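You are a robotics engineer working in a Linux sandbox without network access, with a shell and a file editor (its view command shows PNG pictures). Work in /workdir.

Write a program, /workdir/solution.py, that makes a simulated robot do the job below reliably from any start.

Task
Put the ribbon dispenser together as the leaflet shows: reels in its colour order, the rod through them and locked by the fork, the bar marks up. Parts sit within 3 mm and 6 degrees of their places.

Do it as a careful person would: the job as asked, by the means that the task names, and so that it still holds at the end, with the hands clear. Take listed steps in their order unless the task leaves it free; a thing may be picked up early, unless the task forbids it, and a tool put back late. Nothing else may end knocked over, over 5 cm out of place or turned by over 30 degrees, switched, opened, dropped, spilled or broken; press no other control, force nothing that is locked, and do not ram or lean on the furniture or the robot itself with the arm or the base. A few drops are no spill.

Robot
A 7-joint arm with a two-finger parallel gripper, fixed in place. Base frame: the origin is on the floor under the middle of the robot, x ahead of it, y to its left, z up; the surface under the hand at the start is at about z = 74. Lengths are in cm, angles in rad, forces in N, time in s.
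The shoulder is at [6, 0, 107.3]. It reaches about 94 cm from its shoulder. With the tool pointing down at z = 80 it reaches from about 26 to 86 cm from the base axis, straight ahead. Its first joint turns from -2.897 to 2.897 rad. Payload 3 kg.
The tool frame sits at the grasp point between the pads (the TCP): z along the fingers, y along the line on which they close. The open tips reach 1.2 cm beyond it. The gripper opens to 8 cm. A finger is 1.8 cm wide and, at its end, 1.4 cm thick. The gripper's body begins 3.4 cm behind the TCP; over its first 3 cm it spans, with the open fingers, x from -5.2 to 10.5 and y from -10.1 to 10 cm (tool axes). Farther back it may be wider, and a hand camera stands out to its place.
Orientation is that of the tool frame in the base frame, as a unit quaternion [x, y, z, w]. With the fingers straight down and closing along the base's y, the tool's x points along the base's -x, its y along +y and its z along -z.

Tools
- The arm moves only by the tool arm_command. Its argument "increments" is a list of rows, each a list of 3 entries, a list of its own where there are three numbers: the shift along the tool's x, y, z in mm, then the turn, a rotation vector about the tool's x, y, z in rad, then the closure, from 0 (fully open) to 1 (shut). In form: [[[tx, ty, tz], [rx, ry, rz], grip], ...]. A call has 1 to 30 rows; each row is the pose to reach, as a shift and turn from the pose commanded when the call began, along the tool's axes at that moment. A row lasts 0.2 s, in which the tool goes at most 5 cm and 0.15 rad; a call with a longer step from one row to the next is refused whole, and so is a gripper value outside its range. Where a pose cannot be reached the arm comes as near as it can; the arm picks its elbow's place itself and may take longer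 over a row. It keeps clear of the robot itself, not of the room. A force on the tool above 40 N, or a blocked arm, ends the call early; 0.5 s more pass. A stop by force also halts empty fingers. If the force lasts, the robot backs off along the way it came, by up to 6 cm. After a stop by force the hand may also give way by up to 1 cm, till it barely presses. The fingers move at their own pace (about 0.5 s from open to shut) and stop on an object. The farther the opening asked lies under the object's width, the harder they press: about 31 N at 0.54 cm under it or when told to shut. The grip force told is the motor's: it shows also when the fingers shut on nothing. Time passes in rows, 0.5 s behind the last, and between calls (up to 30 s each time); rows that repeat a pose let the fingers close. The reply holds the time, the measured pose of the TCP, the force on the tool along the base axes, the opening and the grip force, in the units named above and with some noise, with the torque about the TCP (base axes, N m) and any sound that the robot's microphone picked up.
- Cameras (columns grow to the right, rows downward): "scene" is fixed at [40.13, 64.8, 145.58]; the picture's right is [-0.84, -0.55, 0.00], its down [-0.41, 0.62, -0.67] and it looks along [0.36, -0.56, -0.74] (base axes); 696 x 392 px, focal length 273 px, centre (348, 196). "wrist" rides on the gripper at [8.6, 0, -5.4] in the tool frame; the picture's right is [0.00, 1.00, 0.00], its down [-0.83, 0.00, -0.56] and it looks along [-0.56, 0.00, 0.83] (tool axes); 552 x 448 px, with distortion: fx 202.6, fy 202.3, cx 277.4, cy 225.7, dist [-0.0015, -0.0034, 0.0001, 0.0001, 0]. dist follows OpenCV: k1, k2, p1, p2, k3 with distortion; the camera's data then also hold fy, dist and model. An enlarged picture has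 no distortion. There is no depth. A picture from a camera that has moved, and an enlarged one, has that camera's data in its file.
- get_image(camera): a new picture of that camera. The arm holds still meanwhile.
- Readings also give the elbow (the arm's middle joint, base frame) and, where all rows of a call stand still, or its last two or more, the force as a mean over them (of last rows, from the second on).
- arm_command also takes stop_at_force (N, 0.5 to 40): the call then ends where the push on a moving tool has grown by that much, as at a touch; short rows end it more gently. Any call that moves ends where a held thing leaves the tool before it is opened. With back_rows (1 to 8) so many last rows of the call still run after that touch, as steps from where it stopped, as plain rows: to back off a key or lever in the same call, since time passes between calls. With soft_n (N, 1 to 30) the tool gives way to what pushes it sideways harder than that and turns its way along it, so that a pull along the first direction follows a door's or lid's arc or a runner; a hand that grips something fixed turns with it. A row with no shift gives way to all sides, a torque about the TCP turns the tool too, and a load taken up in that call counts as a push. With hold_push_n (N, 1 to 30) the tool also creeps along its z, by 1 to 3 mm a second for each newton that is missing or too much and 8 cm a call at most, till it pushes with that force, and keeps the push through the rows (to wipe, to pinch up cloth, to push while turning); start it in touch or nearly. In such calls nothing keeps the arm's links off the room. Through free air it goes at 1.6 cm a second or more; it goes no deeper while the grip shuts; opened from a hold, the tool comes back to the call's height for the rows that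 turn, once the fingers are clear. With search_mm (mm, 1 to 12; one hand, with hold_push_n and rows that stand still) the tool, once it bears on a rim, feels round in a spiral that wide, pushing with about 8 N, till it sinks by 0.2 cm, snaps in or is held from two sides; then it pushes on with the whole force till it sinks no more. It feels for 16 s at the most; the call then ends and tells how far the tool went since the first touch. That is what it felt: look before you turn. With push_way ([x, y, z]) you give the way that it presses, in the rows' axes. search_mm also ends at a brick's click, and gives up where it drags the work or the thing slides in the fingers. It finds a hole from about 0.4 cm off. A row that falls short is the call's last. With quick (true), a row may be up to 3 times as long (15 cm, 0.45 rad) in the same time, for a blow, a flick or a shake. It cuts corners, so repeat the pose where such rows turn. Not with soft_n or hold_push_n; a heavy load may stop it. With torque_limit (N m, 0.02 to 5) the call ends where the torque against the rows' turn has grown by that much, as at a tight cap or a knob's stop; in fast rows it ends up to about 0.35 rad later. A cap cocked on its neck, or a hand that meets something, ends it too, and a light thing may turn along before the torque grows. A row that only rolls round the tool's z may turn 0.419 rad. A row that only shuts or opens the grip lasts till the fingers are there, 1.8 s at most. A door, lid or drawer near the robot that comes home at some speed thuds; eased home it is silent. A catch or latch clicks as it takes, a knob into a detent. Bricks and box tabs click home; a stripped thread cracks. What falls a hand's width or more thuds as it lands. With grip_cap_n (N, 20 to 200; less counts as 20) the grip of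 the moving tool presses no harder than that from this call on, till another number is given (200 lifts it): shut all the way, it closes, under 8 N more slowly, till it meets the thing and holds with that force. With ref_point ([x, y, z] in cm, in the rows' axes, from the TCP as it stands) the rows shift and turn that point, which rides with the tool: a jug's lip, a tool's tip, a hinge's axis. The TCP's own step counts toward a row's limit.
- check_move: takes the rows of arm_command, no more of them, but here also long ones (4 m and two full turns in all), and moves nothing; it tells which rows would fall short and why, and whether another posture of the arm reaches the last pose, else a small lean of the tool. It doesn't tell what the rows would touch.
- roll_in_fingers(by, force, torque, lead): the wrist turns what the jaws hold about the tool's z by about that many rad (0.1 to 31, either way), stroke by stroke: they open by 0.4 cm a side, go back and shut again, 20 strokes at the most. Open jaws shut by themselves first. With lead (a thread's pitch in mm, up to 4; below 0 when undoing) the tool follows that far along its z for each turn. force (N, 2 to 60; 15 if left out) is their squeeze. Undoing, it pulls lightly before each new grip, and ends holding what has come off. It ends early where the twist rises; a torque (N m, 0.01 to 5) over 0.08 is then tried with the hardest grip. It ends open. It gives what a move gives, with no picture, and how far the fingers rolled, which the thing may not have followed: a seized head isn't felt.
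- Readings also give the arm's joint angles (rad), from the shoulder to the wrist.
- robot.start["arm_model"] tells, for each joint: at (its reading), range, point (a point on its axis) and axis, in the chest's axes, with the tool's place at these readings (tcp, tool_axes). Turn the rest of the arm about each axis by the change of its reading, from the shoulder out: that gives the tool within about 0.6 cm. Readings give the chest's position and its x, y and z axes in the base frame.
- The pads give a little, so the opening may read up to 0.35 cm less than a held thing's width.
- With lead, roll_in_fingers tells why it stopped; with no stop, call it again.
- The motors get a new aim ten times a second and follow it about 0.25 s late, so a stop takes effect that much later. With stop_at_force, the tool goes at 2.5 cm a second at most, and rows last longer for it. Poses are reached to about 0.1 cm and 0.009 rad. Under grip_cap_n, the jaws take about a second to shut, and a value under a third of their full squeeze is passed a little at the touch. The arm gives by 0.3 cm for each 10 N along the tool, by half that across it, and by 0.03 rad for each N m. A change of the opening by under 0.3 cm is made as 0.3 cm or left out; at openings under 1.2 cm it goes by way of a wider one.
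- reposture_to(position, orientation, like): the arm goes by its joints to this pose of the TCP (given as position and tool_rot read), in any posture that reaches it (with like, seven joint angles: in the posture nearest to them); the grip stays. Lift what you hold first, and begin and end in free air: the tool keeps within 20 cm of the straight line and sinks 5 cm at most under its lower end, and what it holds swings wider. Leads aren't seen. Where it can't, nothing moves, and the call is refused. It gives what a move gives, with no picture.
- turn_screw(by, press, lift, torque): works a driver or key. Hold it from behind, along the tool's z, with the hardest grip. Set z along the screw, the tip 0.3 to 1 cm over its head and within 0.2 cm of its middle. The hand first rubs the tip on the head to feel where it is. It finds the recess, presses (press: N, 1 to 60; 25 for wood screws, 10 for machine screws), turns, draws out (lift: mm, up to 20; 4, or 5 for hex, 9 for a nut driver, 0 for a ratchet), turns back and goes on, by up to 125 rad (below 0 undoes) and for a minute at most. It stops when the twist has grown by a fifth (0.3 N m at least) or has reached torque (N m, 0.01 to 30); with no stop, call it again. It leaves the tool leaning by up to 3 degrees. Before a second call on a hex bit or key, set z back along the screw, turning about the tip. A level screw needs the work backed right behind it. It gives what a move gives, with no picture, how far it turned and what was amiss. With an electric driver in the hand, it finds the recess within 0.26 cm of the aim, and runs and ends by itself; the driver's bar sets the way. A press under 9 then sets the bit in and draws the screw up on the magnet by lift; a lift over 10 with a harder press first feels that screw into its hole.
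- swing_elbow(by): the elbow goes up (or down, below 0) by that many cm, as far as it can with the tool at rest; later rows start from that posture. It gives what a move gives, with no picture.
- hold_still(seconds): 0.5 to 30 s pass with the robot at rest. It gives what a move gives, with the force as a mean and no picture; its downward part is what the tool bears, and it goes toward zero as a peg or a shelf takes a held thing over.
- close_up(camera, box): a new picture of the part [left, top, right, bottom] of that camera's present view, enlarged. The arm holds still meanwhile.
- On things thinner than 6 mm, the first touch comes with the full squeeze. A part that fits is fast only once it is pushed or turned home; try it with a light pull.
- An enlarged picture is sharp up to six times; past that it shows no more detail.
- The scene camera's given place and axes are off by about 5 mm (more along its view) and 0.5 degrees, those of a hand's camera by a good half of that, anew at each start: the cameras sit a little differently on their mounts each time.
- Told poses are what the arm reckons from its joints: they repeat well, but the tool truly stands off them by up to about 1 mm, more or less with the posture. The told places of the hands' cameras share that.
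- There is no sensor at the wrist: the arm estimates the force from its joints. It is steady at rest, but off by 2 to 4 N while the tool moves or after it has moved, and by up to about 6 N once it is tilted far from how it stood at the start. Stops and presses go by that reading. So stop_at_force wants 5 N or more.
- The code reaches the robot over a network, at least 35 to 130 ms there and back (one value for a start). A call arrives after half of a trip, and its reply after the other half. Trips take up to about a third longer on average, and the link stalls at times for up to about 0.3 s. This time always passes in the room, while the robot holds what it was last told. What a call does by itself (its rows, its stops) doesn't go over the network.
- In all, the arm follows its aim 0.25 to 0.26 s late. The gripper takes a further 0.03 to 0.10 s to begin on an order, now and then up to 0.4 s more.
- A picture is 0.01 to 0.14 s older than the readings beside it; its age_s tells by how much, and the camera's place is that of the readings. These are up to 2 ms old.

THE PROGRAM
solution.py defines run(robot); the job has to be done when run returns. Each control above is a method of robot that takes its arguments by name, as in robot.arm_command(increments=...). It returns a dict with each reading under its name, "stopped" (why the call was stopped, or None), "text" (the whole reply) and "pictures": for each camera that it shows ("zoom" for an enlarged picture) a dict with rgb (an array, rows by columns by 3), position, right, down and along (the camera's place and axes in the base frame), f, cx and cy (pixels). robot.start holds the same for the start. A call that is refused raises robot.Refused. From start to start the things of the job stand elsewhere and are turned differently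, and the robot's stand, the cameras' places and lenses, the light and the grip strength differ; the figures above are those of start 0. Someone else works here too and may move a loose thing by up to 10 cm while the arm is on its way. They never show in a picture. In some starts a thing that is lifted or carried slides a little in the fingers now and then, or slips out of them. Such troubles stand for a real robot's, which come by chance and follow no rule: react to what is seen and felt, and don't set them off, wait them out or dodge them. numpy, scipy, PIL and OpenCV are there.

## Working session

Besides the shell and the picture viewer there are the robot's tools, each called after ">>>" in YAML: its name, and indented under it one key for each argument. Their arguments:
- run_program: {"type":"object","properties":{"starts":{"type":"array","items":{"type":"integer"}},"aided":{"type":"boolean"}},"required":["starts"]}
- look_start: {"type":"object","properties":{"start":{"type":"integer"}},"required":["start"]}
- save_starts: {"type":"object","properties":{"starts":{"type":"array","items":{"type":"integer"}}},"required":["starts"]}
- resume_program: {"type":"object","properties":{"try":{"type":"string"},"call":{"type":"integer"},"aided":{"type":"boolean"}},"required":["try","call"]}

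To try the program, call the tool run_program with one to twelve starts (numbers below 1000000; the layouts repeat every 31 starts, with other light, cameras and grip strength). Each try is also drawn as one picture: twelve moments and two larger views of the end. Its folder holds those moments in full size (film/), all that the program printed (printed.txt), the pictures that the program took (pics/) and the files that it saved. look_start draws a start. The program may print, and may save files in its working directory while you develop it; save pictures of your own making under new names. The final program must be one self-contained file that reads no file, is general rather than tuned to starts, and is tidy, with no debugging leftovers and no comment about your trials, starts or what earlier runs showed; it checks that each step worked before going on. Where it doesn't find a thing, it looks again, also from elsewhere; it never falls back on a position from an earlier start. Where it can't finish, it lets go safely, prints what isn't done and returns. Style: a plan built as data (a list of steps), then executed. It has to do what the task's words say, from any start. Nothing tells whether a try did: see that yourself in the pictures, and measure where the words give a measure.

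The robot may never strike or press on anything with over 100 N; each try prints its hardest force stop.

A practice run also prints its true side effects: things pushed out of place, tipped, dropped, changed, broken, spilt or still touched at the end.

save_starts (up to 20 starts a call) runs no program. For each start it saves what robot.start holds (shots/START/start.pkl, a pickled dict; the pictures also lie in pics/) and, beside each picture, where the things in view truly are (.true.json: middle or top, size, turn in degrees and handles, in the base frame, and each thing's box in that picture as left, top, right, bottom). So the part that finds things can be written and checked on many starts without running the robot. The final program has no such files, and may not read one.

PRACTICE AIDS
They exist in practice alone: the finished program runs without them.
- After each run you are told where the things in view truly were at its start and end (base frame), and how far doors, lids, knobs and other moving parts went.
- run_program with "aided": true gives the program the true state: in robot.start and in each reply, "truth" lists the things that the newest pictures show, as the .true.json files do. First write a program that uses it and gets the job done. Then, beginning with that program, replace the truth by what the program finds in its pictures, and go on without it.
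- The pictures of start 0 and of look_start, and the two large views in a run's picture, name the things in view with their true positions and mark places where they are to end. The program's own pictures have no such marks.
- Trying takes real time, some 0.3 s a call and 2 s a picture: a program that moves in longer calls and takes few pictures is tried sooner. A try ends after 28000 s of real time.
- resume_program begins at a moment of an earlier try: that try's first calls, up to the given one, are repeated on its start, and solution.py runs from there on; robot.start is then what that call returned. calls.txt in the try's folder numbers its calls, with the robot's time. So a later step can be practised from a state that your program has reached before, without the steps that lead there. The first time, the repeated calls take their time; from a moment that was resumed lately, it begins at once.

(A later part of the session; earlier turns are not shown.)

```bash
cd /workdir && cat src/70_look.py
```

```text
# ---------------------------------------------------------------------------------- looking

GLIMPSED, SEEN, PLAIN = 0.015, 0.11, 0.33  # how well a thing fits: from afar, near by, past doubt


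class Lookout:
    """Takes the camera where it is needed, and keeps the world up to date with what it sees."""

    def __init__(self, world, arm, camera):
        self.world, self.arm, self.camera = world, arm, camera
        self.overviews = [camera.first]
        self.rounds = 0

    def stand_off(self, target, distance, yaw, aim=20.0, tilt=0.0, unlike=()):
        """Puts the camera at a distance from a point, looking along about this yaw.

        The point then lies aim degrees from the tool's axis, and is seen from another side
        than in the views that it is to be unlike."""
        def stray(choice):
            return abs(choice[0]) + 1.5 * choice[1] + 2 * choice[2] + 6 * choice[3]

        choices = itertools.product(range(-160, 181, 20), (0, 15), (0, 15, 30), (0, 6, 12))
        for veer, slant, lean, back in sorted(choices, key=stray):
            sight = turn("y", -min(aim + slant, 45))[:3, 2] * (distance + back)
            tool = tool_down(target, yaw + veer, tilt + lean) @ shift(*(-sight - MOUNT[:3, 3]))
            ray = unit(target - (tool @ MOUNT)[:3, 3])
            if all(ray @ unit(target - view.eye[:3, 3]) < 0.9 for view in unlike) \
                    and self.arm.hand_room(tool) > 1.5:
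                joints = self.arm.posture(tool)
                if joints is not None:
                    self.arm.travel(tool, joints)
                    if self.arm.opening < 7 and not self.world.held:
                        self.arm.open(8)
                    return
        raise Trouble("there is no place to look from")

    # The table as a whole

    def overview(self):
        """Looks over as much of the table as the arm can reach, each time from other places."""
        world = self.world
        distance, reach, turned = [(38, 62, 0), (32, 66, 12), (34, 50, 6)][self.rounds % 3]
        targets = [moved(turn("z", bearing), (reach, 0, world.table_top))
                   for bearing in np.arange(-180, 180, 24) + turned]
        views = [] if self.rounds else self.overviews
        while True:
            if not self.rounds:
                self.map_table()
            targets.sort(key=lambda point: (not world.on_table(point, 8),
                                            np.linalg.norm(point - self.arm.pose[:3, 3])))
            if not world.on_table(targets[0], 8):
                break
            target = targets.pop(0)
            with suppress(Trouble):
                self.stand_off(target, distance, heading(target), aim=25)
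                views.append(self.camera.take())
        self.overviews, self.rounds = views, self.rounds + 1

    def map_table(self):
        """Sets the table, and the walls at its right end and its back."""
        world = self.world
        frame, (front, right), (back, left) = TableMap(self.overviews, world.table_top).rectangle()
        frame = raised(frame, world.table_top)
        world.add(Thing("table", Shape([box((front, back), (right, left), (-4, 0))]), frame))
        walls = [box((-60, back), (right - 30, right - 0.7), (-74, 150)),
                 box((back, back + 30), (right, left + 60), (-74, 150))]
        world.add(Thing("walls", Shape(walls), frame, berth=0.3))
        world.hub = moved(frame, (45, max(0, right + 45), 0))

    def map_clutter(self):
        """Takes whatever else stands on the table for a tall block."""
        world = self.world
        world.things.pop("clutter", None)
        table = TableMap(self.overviews, world.table_top)
        points = table.points[table.seen & ~table.shows("wood") & world.on_table(table.points, 1)]
        strange = np.any([view.at(view.open_pixels & ~account_for(view, world)[0],
                                  view.project(points)[0], False) for view in self.overviews], axis=0)
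        for thing in world.known():
            strange &= thing.gap(points + 0.3 * Z) > 1
        blocks = [prism(2, (0, 23), outline, "ink") for outline in table.patches(points[strange])]
        if blocks:
            world.add(Thing("clutter", Shape(blocks), shift(z=world.table_top)))

    def take_stock(self, things):
        """Finds these things in the overviews, the large ones first."""
        for thing in things:
            thing.pose = None
        large = [thing for thing in things if thing.kind.level]
        for thing in large:
            self.locate(thing, self.overviews, GLIMPSED)
        if large:
            self.map_clutter()
        for thing in things:
            if thing not in large:
                self.locate(thing, self.overviews, GLIMPSED)

    def calibrate(self):
        """Learns how the camera sits, from slanted pictures of the dispenser."""
        dispenser, views = self.world["dispenser"], []
        self.find(dispenser)
        for yaw, tilt, aim in [(-90, 25, 15), (0, -20, 42), (90, 25, 15), (180, -20, 42)]:
            self.stand_off(dispenser.centre, 21, heading(dispenser.centre) + yaw, aim, tilt)
            views.append(self.camera.enlarge(moved(dispenser.pose, dispenser.shape.corners)))
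        self.camera.offset = np.mean(self.camera.offsets, axis=0)
        if calibrate(self.camera, dispenser, views) < 0.45:
            self.camera.error = SAME
            raise Trouble("the pictures of the dispenser don't agree")
        self.camera.doubt = 0.12
        self.world.table_top = dispenser.pose[2, 3]
        self.map_table()

    def read_order(self):
        """The colours of the reels in the leaflet's view from above, from the fork's end on."""
        leaflet = self.world["leaflet"]
        for yaw in (0, -25, 25):
            while leaflet.pose is None:
                self.find(leaflet)
            drawing = moved(leaflet.pose @ PLAN_VIEW, rectangle(18, 14, 0))
            self.stand_off(drawing.mean(0), 34, heading(leaflet.pose[:3, 1]) + yaw, aim=35, tilt=15)
            views = [self.camera.take(), self.camera.enlarge(drawing)]
            if self.fit(leaflet, views, 1.0) > SEEN:
                bands = [stations(np.array([x, -1.5, 0]), np.array([x, 1.5, 0]), 0.2)
                         for x in REEL_PLACES]
                seen = [views[1].colours_at(moved(leaflet.pose @ PLAN_VIEW, band)) for band in bands]
                order = [colour for band in seen for colour in RIBBONS
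                         if np.mean(band == COLOURS.index(colour)) > 0.6]
                if len(set(order)) == len(REEL_PLACES):
                    return order
        raise Trouble("the leaflet can't be read")

    # Single things

    def fit(self, thing, views, reach=0.6, looseness=1.0):
        """Aligns a thing with some pictures; tells how well it fits, from 0 to 1.

        Its twins are tried too, and it is rather taken to lie flat or in its seat than nearly so."""
        world, kind, seat, trials = self.world, thing.kind, thing.seat, []
        others, start = world.known(thing), world.laid_flat(thing)[0] if kind.level else thing.pose

        def attempt(pose, spread, favour=1.0, axes=np.eye(3)):
            thing.pose = pose
            align(thing, views, others, spread, reach, axes)
            edges = align(thing, views, others, spread, 0.7 * reach, axes)
            merit = (edges.met - 0.3 * edges.due) * colour_match(thing, views, others).share ** 3
            if kind is BAR:
                merit *= 1 + 0.7 * marks_match(thing, views, others)
            trials.append((favour * merit, edges, thing.pose))

        for twin in kind.twins:
            attempt(start @ twin, LEVEL if kind.level else looseness * LOOSE)
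            flat, distance = world.laid_flat(thing)
            if distance < 1 and not kind.level:
                attempt(flat, 0.2 * LEVEL, 1.3)
        for thing.pose in [trial[2] for trial in trials] + [start]:
            if world.is_guided(thing, 1.3, 10):
                frame = world["dispenser"].pose
                for out in (world.misses(thing)[0], 0):
                    attempt(frame @ seat.drawn_out(out), seat.spread, 1.4, frame[:3, :3])
                break
        print('   ',[round(float(t[0]),1) for t in trials])
        _, edges, thing.pose = max(trials, key=lambda trial: trial[0])
        return self.quality(thing, views, edges)

    def adjust(self, thing, views):
        """Aligns a thing whose pose is nearly right; tells how its edges are met."""
        spread = LEVEL if thing.kind.level or self.world.laid_flat(thing)[1] < 0.04 else LOOSE
        return align(thing, views, self.world.known(thing), 0.15 * spread, 0.4)

    def quality(self, thing, views, edges):
        colours = colour_match(thing, views, self.world.known(thing))
        plausibility = 1 if thing.kind.level else self.world.plausibility(thing)
        return (colours.due > 2) * edges.share ** 2 * colours.share ** 3 * plausibility

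    def locate(self, thing, views, least=SEEN):
        """Searches some pictures for a thing; its pose is None if they don't show it."""
        best = 0.0, None
        for pose, looseness, likelihood in self._candidates(thing, views):
            if likelihood > best[0]:
                thing.pose = pose
                quality = self.fit(thing, views, 0.8, looseness)
                if quality > (SEEN if likelihood > 1 else least) and likelihood * quality > best[0]:
                    best = likelihood * quality, thing.pose
            if best[0] > PLAIN:
                break
        thing.pose = best[1]
        return thing.pose is not None

    def _candidates(self, thing, views):
        """Poses that a thing may have, each with how loosely it is known and how likely it is."""
        world, board, last = self.world, self.world["board"], thing.pose
        if last is not None:
            yield last, 0.3, 1.0
        elif thing.kind is DIVIDER and board.pose is not None:
            for rank, slot in enumerate(board.pose @ slot for slot in BOARD_SLOTS):
                if all(other.gap(slot[None, :3, 3]) > 0.8 for other in world.known(thing, board)):
                    yield slot, 0.03, 100 * 0.4 ** rank
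        search = Search(thing, views, world)
        if thing.kind is LEAFLET:
            table = world["table"]
            (front, right, _), (back, left, _) = table.shape.low, table.shape.high
            guesses = [[table.pose @ shift(x, y, 0) @ turn("z", -90)
                        for x in np.arange(front + 20, back - 10, 1.5)
                        for y in np.arange(right + 15, left - 15, 2.0)]]
        else:
            guesses = [search.guesses(spot, rest)
                       for spot in search.spots() for rest in thing.kind.rests]
        found = sorted(map(search.best, guesses), key=lambda result: -result[0])
        found = [(score, pose) for score, pose in found if score > 0 and all(
            np.linalg.norm(moved(pose, thing.shape.centre) - place) > 2 for place in thing.not_at)]
        yield from ((pose, 0.3, 0.95 * (score / found[0][0]) ** 2) for score, pose in found)

    def close_views(self, thing):
        """Two pictures from near a thing, from two sides."""
        centre, views = thing.centre, []
        sides = [heading(centre) + side for side in (-45, 45)]
        facing = heading(-self.arm.pose[:3, 0])
        for yaw in sorted(sides, key=lambda side: abs((side - facing + 180) % 360 - 180)):
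            self.stand_off(centre, min(14 + 0.8 * thing.shape.radius, 30), yaw, 25, unlike=views)
            views.append(self.camera.take())
        return views

    def review(self, views, near):
        """Checks the loose things near another one against new pictures, and corrects them."""
        for thing in self.world.known(near):
            if thing.host is None and thing.gap(near.centre[None])[0] < 14:
                others = self.world.known(thing)
                colours = colour_match(thing, views, others)
                if colours.due > 0.15 * len(views) * thing.shape.radius ** 2 and colours.share < 0.5:
                    self.locate(thing, views)
                elif colours.share > 0.5:
                    self.adjust(thing, views)

    def find(self, thing):
        """Gets a thing's exact pose from close by; searches for it if it is not where it was."""
        world = self.world
        for _ in range(8):
            if thing.pose is None:
                self.overview()
                self.take_stock([each for each in world.things.values()
                                 if each.kind and each.host is None and each is not world.held
                                 and (each.kind.tell == thing.kind.tell or self._is_gone(each))])
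                continue
            centre, views = thing.centre, self.close_views(thing)
            self.review(views, thing)
            if not self.locate(thing, views, SEEN if self.camera.doubt < 0.2 else GLIMPSED):
                thing.not_at.append(centre)
            elif np.linalg.norm(thing.centre - centre) < 3:
                thing.not_at.clear()
                return views
        thing.not_at.clear()
        raise Trouble(f"the {thing.name} is not to be found")

    def confirm(self, thing, views):
        """Looks closely from where the hand is, to see that a thing is still as views show it."""
        others, start = self.world.known(thing), thing.pose
        view = self.camera.enlarge(moved(thing.pose, 1.15 * thing.shape.corners))
        self.adjust(thing, [view, *views])
        if self.quality(thing, [view], support(thing, [view], others)) < 0.7 * SEEN:
            thing.pose = start
            raise Trouble(f"the {thing.name} is no longer where it was")

    def check_grip(self, view, looseness=1.0):
        """Corrects the held thing's pose in the hand by a picture."""
        thing, tool, views = self.world.held, view.tool, [view.with_load()]
        thing.pose = tool @ self.world.grip
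        spread = IN_HAND.clip(0, np.repeat([1, 2 / thing.shape.radius ** 2], 3))
        edges = align(thing, views, [], looseness * spread, 0.8 * looseness, tool[:3, :3])
        if self.quality(thing, views, edges) < SEEN:
            raise Trouble(f"the {thing.name} doesn't lie in the hand as it should")
        self.world.grip = inverse(tool) @ thing.pose

    def check_dispenser(self, view):
        """Corrects the dispenser's pose by a picture, and finds it anew if it has been moved."""
        dispenser = self.world["dispenser"]
        start = dispenser.pose
        if self.quality(dispenser, [view], self.adjust(dispenser, [view])) > PLAIN:
            return
        if not self.locate(dispenser, [view], SEEN / 2):
            dispenser.pose = start
        elif np.dot(apart(start, dispenser.pose), (1, 0.2)) < 1:
            return
        self.find(dispenser)
        raise Trouble("the dispenser is no longer where it was")

    def _is_gone(self, thing):
        if thing.pose is None:
            return True
        colours = colour_match(thing, self.overviews, self.world.known(thing))
        return colours.due > 2 and colours.share < (0.85 if thing.kind.level else 0.55)
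```

```bash
cd /workdir && cat src/90_work.py
```

```text
# ---------------------------------------------------------------------------------- working

class Fitter:
    """Does the steps of the plan.

    A step returns True once it has seen that its aim is met; till then it does one thing
    toward it at each call."""

    def __init__(self, robot):
        self.world = World()
        self.arm = Arm(robot, self.world)
        self.camera = Camera(robot, self.arm)
        self.lookout = Lookout(self.world, self.arm, self.camera)
        self.planner = Planner(self.world, self.arm)
        self.parts = []      # the things that are to be fitted, in the leaflet's order
        self.grip = None     # how the held thing was taken
        self.pressed = []    # the parts that have been pressed since they were last taken

    def survey(self):
        things = [thing for thing in self.world.things.values() if thing.kind]
        self.lookout.overview()
        self.lookout.take_stock([thing for thing in things if thing.kind.level])
        self.lookout.calibrate()
        self.lookout.take_stock([thing for thing in things if thing.kind is not DISPENSER])
        return True

    def read_leaflet(self):
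        for name, seat in build_seats(self.lookout.read_order()).items():
            self.world[name].seat = seat
            self.parts.append(self.world[name])
        return True

    def make_room(self):
        """Turns the dispenser if the rod or the hand could not get to it as it stands."""
        arm, dispenser = self.arm, self.world["dispenser"]
        if any(part.host for part in self.parts) or self.planner.has_room(self.parts):
            return True
        views = self.lookout.find(dispenser)
        (hover, hold, *path), joints = self.planner.to_swivel(self.parts)
        arm.open(4)
        arm.travel(hover, joints)
        self.lookout.confirm(dispenser, views)
        if arm.feel(hold):
            arm.open(0)
            arm.follow([raised(pose, 0.2) for pose in along_path([hold, *path], 0.8)] + path[-1:])
            arm.open(4)
            dispenser.pose = arm.pose @ inverse(hold) @ dispenser.pose
        arm.line(raised(arm.pose, HOVER))
        self.lookout.find(dispenser)
        return False

    def install(self, part):
        """Brings a part to its seat."""
        world, planner = self.world, self.planner
        if world.held:
            self._carry_on(world.held is part)
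            return False
        views = self._inspect(part)
        (out, aside, _), presses = world.misses(part), self.pressed.count(part)
        guided = world.is_guided(part, 0.7, 4.5) and out < max(part.seat.releases) + 1.5
        sunk = out < (0.25 if presses else 0.15)
        if guided and sunk and aside < 0.2:
            part.ride_on(world["dispenser"])
            return True
        if guided and not sunk and presses < 2:
            self._press(part)
        elif guided and sunk and part.kind in REELS.values():
            self._centre(part, views)
        elif self._is_locked(part):
            raise Trouble(f"the {part.name} is out of its place, and locked there")
        elif move := planner.to_seat(part):
            self._take(part, views, *move[:2])
            self._insert(move[2])
        elif move := planner.to_table(part):
            self._take(part, views, *move[:2])
            self._set_down(move[2])
        else:
            self._slide(part, views)
        return False

    def finish(self):
        """Lets go of what the hand holds, and takes the hand away."""
        if self.world.held:
            self._carry_on(False)
        self.lookout.stand_off(self.world.hub, 40, heading(self.world.hub))
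        return True

    # Ways of handling a part

    def _inspect(self, part):
        """Finds a part, and gives the pictures."""
        dispenser = self.world["dispenser"]
        if dispenser.pose is None:
            self.lookout.find(dispenser)
        part.ride_on(None)
        return self.lookout.find(part)

    def _is_locked(self, part):
        """Whether the rod goes through a part, or the fork holds it."""
        locks = [self.world["rod"], self.world["fork"]]
        return any(lock.host for lock in locks if self.parts.index(lock) > self.parts.index(part))

    def _grasp(self, part, views, grip, stance):
        arm, world, planned = self.arm, self.world, part.pose
        arm.open(stance.opening)
        arm.travel(stance.path[0], stance.joints)
        self.lookout.confirm(part, views)
        wanted = part.pose @ inverse(planned) @ stance.tool
        tool = raised(wanted, max(0, stance.tool[2, 3] + 0.08 - stance.room - wanted[2, 3]))
        arrived = arm.line(shift(*(HOVER * stance.out)) @ tool) and arm.feel(tool)
        if arrived:
            arm.open(0)
        if not arrived or abs(arm.opening + 0.05 - grip.width) > 0.33:
            self._withdraw(stance)
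            raise Trouble(f"the fingers didn't close on the {part.name}")
        world.held, self.grip = part, grip
        world.grip = inverse(tool) @ wanted @ inverse(grip.tool)

    def _take(self, part, views, grip, stance):
        """Grasps a part and lifts it; if it sticks in its seat, it is drawn out of that first."""
        arm = self.arm
        part.not_by.append(stance.tool)
        self._grasp(part, views, grip, stance)
        self.pressed = [other for other in self.pressed if other is not part]
        tool, path = arm.pose, [arm.pose]
        if part.kind is ROD and self.world.is_guided(part, 2.5, 12):
            frame = self.world["dispenser"].pose
            hole = moved(frame, (np.mean(THIN_WALL), 0, AXIS_HEIGHT))
            level = nudged(tool, np.r_[0, 0, 0, np.cross(part.pose[:3, 0], frame[:3, 0])], hole)
            length = part.seat.entry + 1 - self.world.misses(part)[0]
            path += [level, shift(*(length * frame[:3, 0])) @ level]
        for pose in (*path[1:], raised(path[-1], HOVER)):
            if not arm.feel(pose, 9, care=(HOVER - 1, HOVER - 0.5)):
                arm.feel(raised(arm.pose, tool[2, 3] - arm.pose[2, 3]))
                self._withdraw(stance)
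                raise Trouble(f"the {part.name} is caught")
        part.not_by.clear()

    def _withdraw(self, stance):
        if self.world.held:
            self.world.release(self.arm.pose)
        self.arm.open(stance.opening)
        self.arm.line(shift(*(HOVER * stance.out)) @ self.arm.pose, speed=8)

    def _carry_on(self, to_seat):
        """Goes on with a thing that is in the hand already: to its seat, or else to the table."""
        thing = self.world.held
        to_seat = to_seat and self.grip.seats
        self.grip = Grip(inverse(self.world.grip), self.grip.width, 0, False)
        if to_seat and (stance := self.planner.on_to_seat(thing, self.grip)):
            self._insert(stance)
        else:
            self._set_down(self.planner.on_to_table(thing, self.grip))

    def _set_down(self, stance):
        arm = self.arm
        arm.travel(stance.path[0], stance.joints)
        arm.feel(raised(stance.tool, -1.0), 5, care=(0, 1.5))
        self._withdraw(stance)

    def _insert(self, stance):
        arm, world, dispenser = self.arm, self.world, self.world["dispenser"]
        part, seat = world.held, world.held.seat
        _, over, outside, inside = (inverse(dispenser.pose) @ pose @ inverse(self.grip.tool)
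                                    for pose in stance.path)
        release = (inside[:3, 3] - seat.pose[:3, 3]) @ seat.way

        def tool(pose, wiggles=0):
            return dispenser.pose @ nudged(pose @ inverse(world.grip), wiggles * seat.wiggle)

        def is_in():
            part.pose = arm.pose @ world.grip
            return world.misses(part)[0] < max(seat.releases) + 0.5

        arm.travel(stance.path[0], stance.joints)
        view = self.camera.take()
        self.lookout.check_grip(view)
        self.lookout.check_dispenser(view)
        slid, turned = apart(inverse(world.grip), self.grip.tool)
        if slid > 0.4 or turned > 8:
            raise Trouble(f"the {part.name} has slid in the fingers")
        arm.line(tool(over), tool(outside), speed=10)
        view = self.camera.enlarge(np.vstack([moved(dispenser.pose @ pose, part.shape.corners)
                                              for pose in (outside, seat.pose)]))
        self.lookout.check_grip(view, 0.6)
        if seat.way[2]:
            align(dispenser, [view], world.known(dispenser), 0.03 * LEVEL, 0.24)
        beyond = 0.2 * (release == 0)
        rim = seat.entry - release + beyond
        for wiggles in (0, 1, -1, 2, -2):
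            arm.line(tool(outside, wiggles), speed=8)
            arm.feel(tool(shift(*(-beyond * seat.way)) @ inside, wiggles), care=(rim - 1.8, rim))
            if not is_in() and seat.way[2]:
                arm.feel_round(-seat.way)
            if is_in():
                return self._withdraw(stance)
            arm.line(tool(outside, wiggles), speed=8)
        arm.line(tool(over), speed=8)
        raise Trouble(f"the {part.name} doesn't go in")

    def _centre(self, reel, views):
        """Moves a reel along the trough to the middle of its cradle."""
        arm, frame = self.arm, self.world["dispenser"].pose
        move = self.planner.to_seat(reel)
        if move is None:
            raise Trouble(f"there is no way to get at the {reel.name}")
        self._grasp(reel, views, *move[:2])
        offset = ((frame @ reel.seat.pose)[:3, 3] - reel.centre) @ frame[:3, 0]
        arm.feel(raised(shift(*(offset * frame[:3, 0])) @ arm.pose, 0.08), 12)
        self._withdraw(move[1])

    def _press(self, part):
        arm, dispenser = self.arm, self.world["dispenser"]
        force = 20 if part in self.pressed else 8
        self.pressed.append(part)
        (hover, start, home), joints = self.planner.to_press(part)
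        arm.travel(hover, joints)
        arm.open(0)
        self.lookout.check_dispenser(self.camera.take())
        beyond = shift(*(-0.04 * force * dispenser.pose[:3, :3] @ part.seat.way)) @ home
        if arm.feel(start):
            arm.feel(beyond, force, care=(0, 1.5))
            part.pose = shift(*(arm.pose - home)[:3, 3]) @ dispenser.pose @ part.seat.pose
        arm.line(start, hover, speed=8)

    def _slide(self, thing, views):
        """Draws a thing along under the fingertips."""
        arm = self.arm
        (hover, start, end), joints = self.planner.to_slide(thing)
        arm.open(0)
        arm.travel(hover, joints)
        self.lookout.confirm(thing, views)
        if not arm.feel(raised(start, -0.5), 5, care=(0, 1.2)):
            first, slide = arm.pose, (end - start)[:3, 3]
            way = list(along_path([first, shift(*slide) @ first], 0.6))
            arm.follow(way[:1] * 2 + way, hold_push_n=5, push_way=(-first[2, :3]).tolist())
            thing.pose = shift(*(arm.pose - first)[:2, 3]) @ thing.pose
        arm.line(raised(arm.pose, HOVER), speed=8)


TRIES = 14   # how often a step is called before it is given up
ROUNDS = 3   # how often the plan is gone through, checking what is done and doing what is not


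def execute(steps):
    """Does the steps in turn; gives those that are left undone."""
    for number, (words, step, *arguments) in enumerate(steps):
        told = set()
        for _ in range(TRIES):
            try:
                if step(*arguments):
                    break
            except Trouble as trouble:
                if str(trouble) not in told:
                    print(f"{words}: {trouble}")
                told.add(str(trouble))
        else:
            return steps[number:]
    return []


def run(robot):
    fitter = Fitter(robot)
    undone = execute([("look over the table", fitter.survey),
                      ("read the leaflet", fitter.read_leaflet)])
    if undone:
        undone.append(("put the dispenser together",))
    else:
        reels = [part for part in fitter.parts if part.kind in REELS.values()]
        plan = [("make room round the dispenser", fitter.make_room),
                *((f"fit the {part.name}", fitter.install, part) for part in fitter.parts),
                *((f"centre the {reel.name}", fitter.install, reel) for reel in reels)]
        for _ in range(ROUNDS):
            undone = execute(plan)
            if not undone:
                break
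    undone += execute([("take the hand away", fitter.finish)])
    print("Not done: " + "; ".join(step[0] for step in undone) if undone else "Done.")
```

```bash
cd /workdir && cat src/30_world.py src/40_arm.py
```

```text
# ------------------------------------------------------------------------------------ world

class Thing:
    def __init__(self, name, shape, pose=None, berth=0.0, kind=None):
        self.name, self.shape, self.kind = name, shape, kind
        self.berth = berth    # the room it is given beyond its shape
        self.host = None      # the thing in which it is seated, and with which it moves
        self.pose = pose      # None while it is not known
        self.seat = None      # where it belongs, if it is a part of the dispenser
        self.not_at = []      # places where it was looked for in vain
        self.not_by = []      # poses of the tool at which it could not be taken

    @property
    def pose(self):
        if self.host is None:
            return self._pose
        return None if self.host.pose is None else self.host.pose @ self._pose

    @pose.setter
    def pose(self, pose):
        self.host = None if pose is None else self.host
        self._pose = pose if self.host is None else inverse(self.host.pose) @ pose

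    def ride_on(self, host):
        pose, self.host = self.pose, host
        self.pose = pose

    @property
    def centre(self):
        return moved(self.pose, self.shape.centre)

    def gap(self, points, radii=0.0):
        return self.shape.gap(moved(inverse(self.pose), points), radii + self.berth)


class World:
    """What is known of the table and the things on it."""

    def __init__(self):
        self.things = {}
        self.table_top = 74.0
        self.hub = None      # a place over the table with room on all sides
        self.held = None
        self.grip = None     # the held thing's pose in the tool frame
        self.add(Thing("column", Shape([lathe(2, [(0, 15), (120, 15)], None, (6, 0, 0), 12)]), SAME))
        for name, kind in CAST:
            self.add(Thing(name, kind.shape, kind=kind))

    def __getitem__(self, name):
        return self.things[name]

    def add(self, thing):
        self.things[thing.name] = thing
        return thing

    def release(self, tool):
        """Leaves the held thing where the hand has it."""
        thing, self.held = self.held, None
        thing.pose = tool @ self.grip
        return thing

    def lose(self, tool):
        """Takes the held thing to have fallen straight down."""
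        thing = self.release(tool)
        thing.pose = raised(thing.pose, self.depth(moved(thing.pose, thing.shape.corners)).max())
        return thing

    @contextmanager
    def supposing(self):
        """Lets things be moved in thought, and puts them back afterwards."""
        states = [(thing, vars(thing).copy()) for thing in self.things.values()]
        yield
        for thing, state in states:
            vars(thing).update(state)

    def placed(self, skip=()):
        return [thing for thing in self.things.values()
                if thing.pose is not None and thing is not self.held and thing not in skip]

    def known(self, *skip):
        """The things whose looks are known, and whose places too."""
        return [thing for thing in self.placed(skip) if thing.kind]

    def on_table(self, points, margin):
        table = self["table"]
        local = moved(inverse(table.pose), points)[..., :2]
        return np.all((local > table.shape.low[:2] + margin)
                      & (local < table.shape.high[:2] - margin), axis=-1)

    def depth(self, points):
        """How far points lie below the table's top, or below a plate that stands on it."""
        floor = np.full(points.shape[:-1], self.table_top)
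        for thing in self.known():
            if thing.kind in (DISPENSER, BOARD, TRAY):
                plate = thing.shape.solids[0].corners
                local = moved(inverse(thing.pose), points)[..., :2]
                over = np.all((local > plate.min(0)[:2] + 0.3) & (local < plate.max(0)[:2] - 0.3), -1)
                floor[over] = self.table_top + plate[:, 2].max()
        return floor - points[..., 2]

    def laid_flat(self, thing):
        """The nearest pose in which a thing lies flat on the table, and how far off that is."""
        up = thing.pose[2, :3]
        lying = np.sign(up) * (np.abs(up) == np.abs(up).max())
        if thing.kind.round and abs(up[0]) < 0.7:
            lying = unit(np.r_[thing.kind.rests[0][2, 0], unit(up[1:])])
        upright = thing.pose[:3, :3] @ lying
        spin = unit(np.cross(upright, Z)) * np.arccos(min(upright[2], 1))
        pose = nudged(thing.pose, np.r_[0, 0, 0, spin], thing.centre)
        pose = raised(pose, self.table_top - moved(pose, thing.shape.corners)[:, 2].min())
        return pose, np.dot(apart(pose, thing.pose), (1, 0.04))

    def misses(self, thing):
        """How far a part is drawn out of its seat, how far aside, and by what angle turned."""
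        seat, local = thing.seat, inverse(self["dispenser"].pose) @ thing.pose
        offset = local[:3, 3] - seat.pose[:3, 3]
        axes = 1 if thing.kind.round else 3
        cosine = max(np.diag(pose)[:axes].min() for pose in thing.kind.alike(local))
        return (offset @ seat.way, np.linalg.norm(np.cross(offset, seat.way)),
                np.degrees(np.arccos(min(cosine, 1))))

    def is_guided(self, thing, aside, angle):
        """Whether a part has entered its seat, and lies along it within these limits."""
        if thing.seat is None or self["dispenser"].pose is None:
            return False
        misses = self.misses(thing)
        return -0.6 < misses[0] < thing.seat.entry and misses[1] < aside and misses[2] < angle

    def plausibility(self, thing):
        """Below 1 if a thing would be in the table or the leaflet, or in or by the clutter."""
        points = moved(thing.pose, thing.shape.probes)
        gaps = {each.name: each.gap(points).min() for each in self.placed()
                if each.name in ("leaflet", "clutter")}
        sunk = max(0, self.depth(points).max(), *(-gap - 1 for gap in gaps.values()))
        return (0.5 if gaps.get("clutter", 4) < 4 else 1) / (1 + (sunk / 0.7) ** 4)

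    def gap(self, points, radii=0.0, skip=()):
        """The least room that these points or balls have, up to 3 cm."""
        low, high = points.min(0), points.max(0)
        room = 3.0
        for thing in self.placed(skip):
            distance = np.linalg.norm(thing.centre - thing.centre.clip(low, high))
            if distance - thing.shape.radius - thing.berth - np.max(radii) < room:
                room = min(room, thing.gap(points, radii).min())
        return room

    def hand_gap(self, tool, opening, skip=()):
        points, radii = hand_probes(opening)
        return self.gap(moved(tool, points), radii, skip)

    def fine_gap(self, tool, opening, thing, stand_in):
        """The hand's room, even from things thinner than its probes, if a thing lay elsewhere."""
        room = self.hand_gap(tool, opening, (thing,))
        hand = Thing("hand", hand_shape(round(opening, 1)), tool)
        for other in [stand_in] + self.known(thing):
            if room > 0 and other.gap(tool[None, :3, 3])[0] < 12 and other.shape.radius < 13:
                room = min(room, hand.gap(moved(other.pose, other.shape.probes)).min())
        return room

    def thing_gap(self, thing, pose, skip=()):
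        return self.gap(moved(pose, thing.shape.probes), skip=(thing, *skip))


# -------------------------------------------------------------------------------------- arm

class Chain:
    """The arm's kinematics, from the model that the robot tells."""

    def __init__(self, start):
        model = start["arm_model"]
        chest = make_pose(start["chest position"], np.array(start["chest axes"]).T)
        self.told = np.array(model["at"])
        self.low, self.high = np.array(model["range"]).T + [[0.06], [-0.06]]
        self.low[3] = max(self.low[3], 0.6)
        self.points = moved(chest, model["point"])
        self.axes = unit(np.array(model["axis"]) @ chest[:3, :3].T)
        self.crosses = np.array([np.cross(np.eye(3), axis) for axis in self.axes])
        rotation = Rotation.from_matrix(chest[:3, :3] @ np.array(model["tool_axes"]).T)
        self.tool = make_pose(moved(chest, model["tcp"]), rotation.as_matrix())

    def links(self, joints):
        """The points and axes of the joints, and the tool's pose."""
        angles = (joints - self.told)[:, None, None]
        spins = (np.eye(3) + np.sin(angles) * self.crosses
                 + (1 - np.cos(angles)) * (self.crosses @ self.crosses))
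        rotation, offset, points, axes = np.eye(3), np.zeros(3), [], []
        for point, axis, spin in zip(self.points, self.axes, spins):
            points.append(rotation @ point + offset)
            axes.append(rotation @ axis)
            rotation = rotation @ spin
            offset = points[-1] - rotation @ point
        return np.array(points), np.array(axes), make_pose(offset, rotation) @ self.tool

    def solve(self, target, joints, free=np.ones(7)):
        """The joint angles near the given ones that reach a pose, or None."""
        for _ in range(25):
            points, axes, tool = self.links(joints)
            error = step_between(tool, target) * (1, 1, 1, 30, 30, 30)
            if np.abs(error).max() < 0.02:
                return joints
            slopes = np.c_[np.cross(axes, tool[:3, 3] - points), 30 * axes].T * free
            step = slopes.T @ np.linalg.solve(slopes @ slopes.T + np.eye(6), error)
            joints = np.clip(joints + step * min(1, 0.4 / np.abs(step).max()), self.low, self.high)
        return None

    def postures(self, target):
        """Postures that reach a pose, the plainest first."""
        way = target[:3, 3] - 20 * target[:3, 2] - self.points[0]
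        fold = 2 * np.arccos(np.clip((np.linalg.norm(way) - 7) / 76, 0.3, 0.9))
        lean = np.arccos(unit(way)[2]) - 0.55 * fold
        awkward = []
        for swivel, flip in itertools.product((0.0, -0.5, 0.5), (1, -1)):
            seed = np.array([np.radians(heading(way)) - swivel, lean, swivel, fold + 0.3, 0, 0, 0])
            seed = self._aim_wrist(seed, target, flip).clip(self.low, self.high)
            joints = self.solve(target, seed, np.arange(7) != 2)
            if joints is not None and self.strain(joints) < 0.8:
                yield joints
            elif joints is not None and self.strain(joints) < 2.2:
                awkward.append(joints)
        yield from sorted(awkward, key=self.strain)

    def _aim_wrist(self, joints, target, flip):
        def angle(start, end, axis):
            return np.arctan2(np.cross(start, end) @ axis, start @ end)

        axes, down = self.links(joints)[1], target[:3, 2]
        hinge = flip * unit(np.cross(axes[4], down))
        joints[4:6] = angle(axes[5], hinge, axes[4]), angle(axes[4], down, hinge)
        roll = angle(self.links(joints)[2][:3, 0], target[:3, 0], down)
        middle = (self.low[6] + self.high[6]) / 2
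        joints[6] = (roll - middle + np.pi) % (2 * np.pi) - np.pi + middle
        return joints

    def strain(self, joints):
        """How awkward a posture is: near the joints' limits, or with the wrist twisted."""
        slack = np.minimum(joints - self.low, self.high - joints)
        return 10 * np.sum((0.2 - slack).clip(0)) + 0.5 * abs(joints[4]) + abs(joints[2])

    def probes(self, joints):
        """Balls that cover the arm from the elbow to the gripper: their centres and radii."""
        points, axes, tool = self.links(joints)
        elbow, wrist, side, down = points[3], points[5], axes[5], tool[:3, 2]
        top = tool[:3, 3] - 20.7 * down
        bulge = wrist + 0.45 * (elbow - wrist) + 4 * side
        limbs = [(elbow - 5 * axes[3], elbow + 5 * axes[3], 7.0), (elbow, wrist, 6.2),
                 (bulge, wrist + 8 * side, 5.5), (wrist, top, 5.5),
                 (top + 6 * down, top - 4 * down, 4.8)]
        centres = [np.linspace(start, end, 7) for start, end, _ in limbs]
        return np.vstack(centres), np.repeat([radius for *_, radius in limbs], 7)


class Arm:
    """Moves the tool, and keeps its newest readings."""

    def __init__(self, robot, world):
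        self.robot, self.world, self.chain = robot, world, Chain(robot.start)
        self.closure = float(np.clip(1 - robot.start["grip_width"] / 8, 0, 1))
        self.refused = []    # postures to which the robot would not go
        self._note(robot.start)

    def _note(self, reply):
        """Takes in the readings; False if the call was stopped."""
        world, self.reply, self.opening = self.world, reply, reply["grip_width"]
        self.joints = np.array(reply["joint angles"])
        self.pose = make_pose(reply["position"], Rotation.from_quat(reply["tool_rot"]).as_matrix())
        if world.held and (self.opening < 0.15 or "left the tool" in str(reply["stopped"])):
            lost = world.lose(self.pose)
            self.open(self.opening + 1)
            raise Trouble(f"the {lost.name} has slipped out of the fingers")
        return not reply["stopped"]

    def line(self, *poses, speed=20.0, **options):
        """Goes straight from pose to pose, easing in and out; False if it is stopped."""
        way, last = [], self.pose
        for pose in poses:
            distance, angle = apart(last, pose)
            count = int(1.57 * max(distance / (0.2 * speed), angle / 7.5)) + 1
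            step = step_between(last, pose)
            way += [nudged(last, step * np.sin(np.pi / 2 * (k + 1) / count) ** 2)
                    for k in range(count)]
            last = pose
        return self.follow(way + [last], **options)

    def follow(self, way, **options):
        for first in range(0, len(way), 30):
            part, rows = way[first:first + 30], []
            for pose in part:
                step = step_between(np.eye(4), inverse(self.pose) @ pose)
                rows.append([(10 * step[:3]).tolist(), step[3:].tolist(), self.closure])
            if not self._note(self.robot.arm_command(increments=rows, **options)):
                return False
        return True

    def feel(self, goal, force=7.0, care=(0.0, 0.8)):
        """Goes slowly to a pose; False if it meets something on the way.

        It goes slowest while its distance from the goal lies in the range of care."""
        (distance, angle), step = apart(self.pose, goal), step_between(self.pose, goal)
        left, way = distance + angle / 10, []
        while left > 0:
            left = max(left - (0.2 if care[0] <= left < care[1] + 0.5 else 0.5), 0)
            way.append(nudged(self.pose, step * (1 - left / (distance + angle / 10))))
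        return self.follow(way, stop_at_force=force)

    def feel_round(self, way):
        """Rubs what the hand holds round a rim till it sinks in, and pushes it on that way."""
        self.follow([self.pose] * 3, hold_push_n=8, search_mm=4,
                    push_way=(way @ self.pose[:3, :3]).tolist())

    def open(self, width):
        """Sets the fingers' opening; 0 shuts them with their full squeeze."""
        self.closure = float(np.clip(1 - width / 8, 0, 1))
        self.follow([self.pose] * 3)

    def room(self, tool, joints):
        """The least room that the arm, the hand and its load have in this posture."""
        return min(self.hand_room(tool), self.arm_room(joints))

    def hand_room(self, tool):
        world = self.world
        room = world.hand_gap(tool, self.opening)
        return min(room, world.thing_gap(world.held, tool @ world.grip)) if world.held else room

    def arm_room(self, joints, skip=()):
        return self.world.gap(*self.chain.probes(joints), (self.world["column"], *skip))

    def posture(self, *poses, skip=()):
        """A posture at the first pose from which the arm can go on to the others, or None."""
        for joints in self.chain.postures(poses[0]):
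            way = self._track(joints, poses[0], poses[1:], 6.0)
            if way is not None and self._is_allowed(joints) and all(
                    self.arm_room(angles, skip) > 0.3 for _, angles in [(poses[0], joints)] + way):
                return joints
        return None

    def _is_allowed(self, joints):
        return all(np.abs(joints - other).max() > 0.12 for other in self.refused)

    def _track(self, joints, start, poses, spacing=2.0):
        """The poses and postures along straight lines, or None where the arm can't follow."""
        way = []
        for pose in list(along_path([start, *poses], spacing))[1:]:
            joints = self.chain.solve(pose, joints)
            if joints is None:
                return None
            way.append((pose, joints))
        return way

    def travel(self, goal, joints=None):
        """Takes the tool through free air to a pose, by a way that keeps clear of everything."""
        joints = self.posture(goal) if joints is None else joints
        if joints is None:
            raise Trouble("a pose is out of reach")
        need = min(1.5, self.room(self.pose, self.joints), self.room(goal, joints)) - 0.2
        distance, angle = apart(self.pose, goal)
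        way = self._track(self.joints, self.pose, [goal]) if distance < 25 and angle < 30 else None
        if way is not None and np.abs((way or [(goal, joints)])[-1][1] - joints).max() < 0.35 \
                and all(self.room(*point) > need for point in way):
            arrived = self.line(goal)
        else:
            arrived = self._swing(goal, joints, need)
        if not arrived:
            raise Trouble(f"the arm was stopped on its way: {self.reply['stopped']}")

    def _swing(self, goal, joints, need):
        """Rises and draws back as far as needed, swings by the joints, and comes down."""
        def detour(pose, lift, pull):
            inward = unit((self.world.hub - pose[:3, 3]) * (1, 1, 0))
            poses = [raised(pose, lift), shift(*(pull * inward)) @ raised(pose, lift)]
            return [each for each, length in zip(poses, (lift, pull)) if length > 0.1]

        top = max(self.pose[2, 3], goal[2, 3])
        choices = itertools.product((0, 3, 7, 12, 20), (0, 8, 18), (0, 8, 18))
        for lift, pull, push in sorted(choices, key=lambda c: 3 * c[0] + c[1] + c[2]):
            leaving = detour(self.pose, max(lift, min(top - self.pose[2, 3], 2 * lift)), pull)
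            coming = detour(goal, max(lift, min(top - goal[2, 3], 2 * lift)), push)
            out = self._track(self.joints, self.pose, leaving)
            back = self._track(joints, goal, coming)
            if out is None or back is None:
                continue
            start, end = (out or [(self.pose, self.joints)])[-1], (back or [(goal, joints)])[-1]
            count = int(np.abs((end[1] - start[1]) * (4, 4, 2, 4, 2, 2, 1)).max() / 0.15) + 2
            arc = [(self.chain.links(angles)[2], angles)
                   for angles in np.linspace(start[1], end[1], count)]
            way = arc[count // 2::-3] + arc[count // 2::3] + arc + out + back
            if all(self._is_allowed(angles) for _, angles in arc[3:]) \
                    and all(self.room(*point) > need for point in way):
                return ((not leaving or self.line(*leaving)) and self._reposture(*end)
                        and (not coming or self.line(*coming[-2::-1], goal)))
        raise Trouble("there is no clear way to a pose")

    def _reposture(self, goal, joints):
        count = int(np.abs(joints - self.joints)[:6].max() / 1.0) + 1
        for angles in np.linspace(self.joints, joints, count + 1)[1:]:
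            pose = goal if np.allclose(angles, joints) else self.chain.links(angles)[2]
            try:
                reply = self.robot.reposture_to(
                    position=pose[:3, 3].tolist(), like=angles.tolist(),
                    orientation=Rotation.from_matrix(pose[:3, :3]).as_quat().tolist())
            except self.robot.Refused as refusal:
                self.refused = [angles, *self.refused[:3]]
                raise Trouble(f"a move was refused: {refusal}") from refusal
            if not self._note(reply):
                return False
        return True
```

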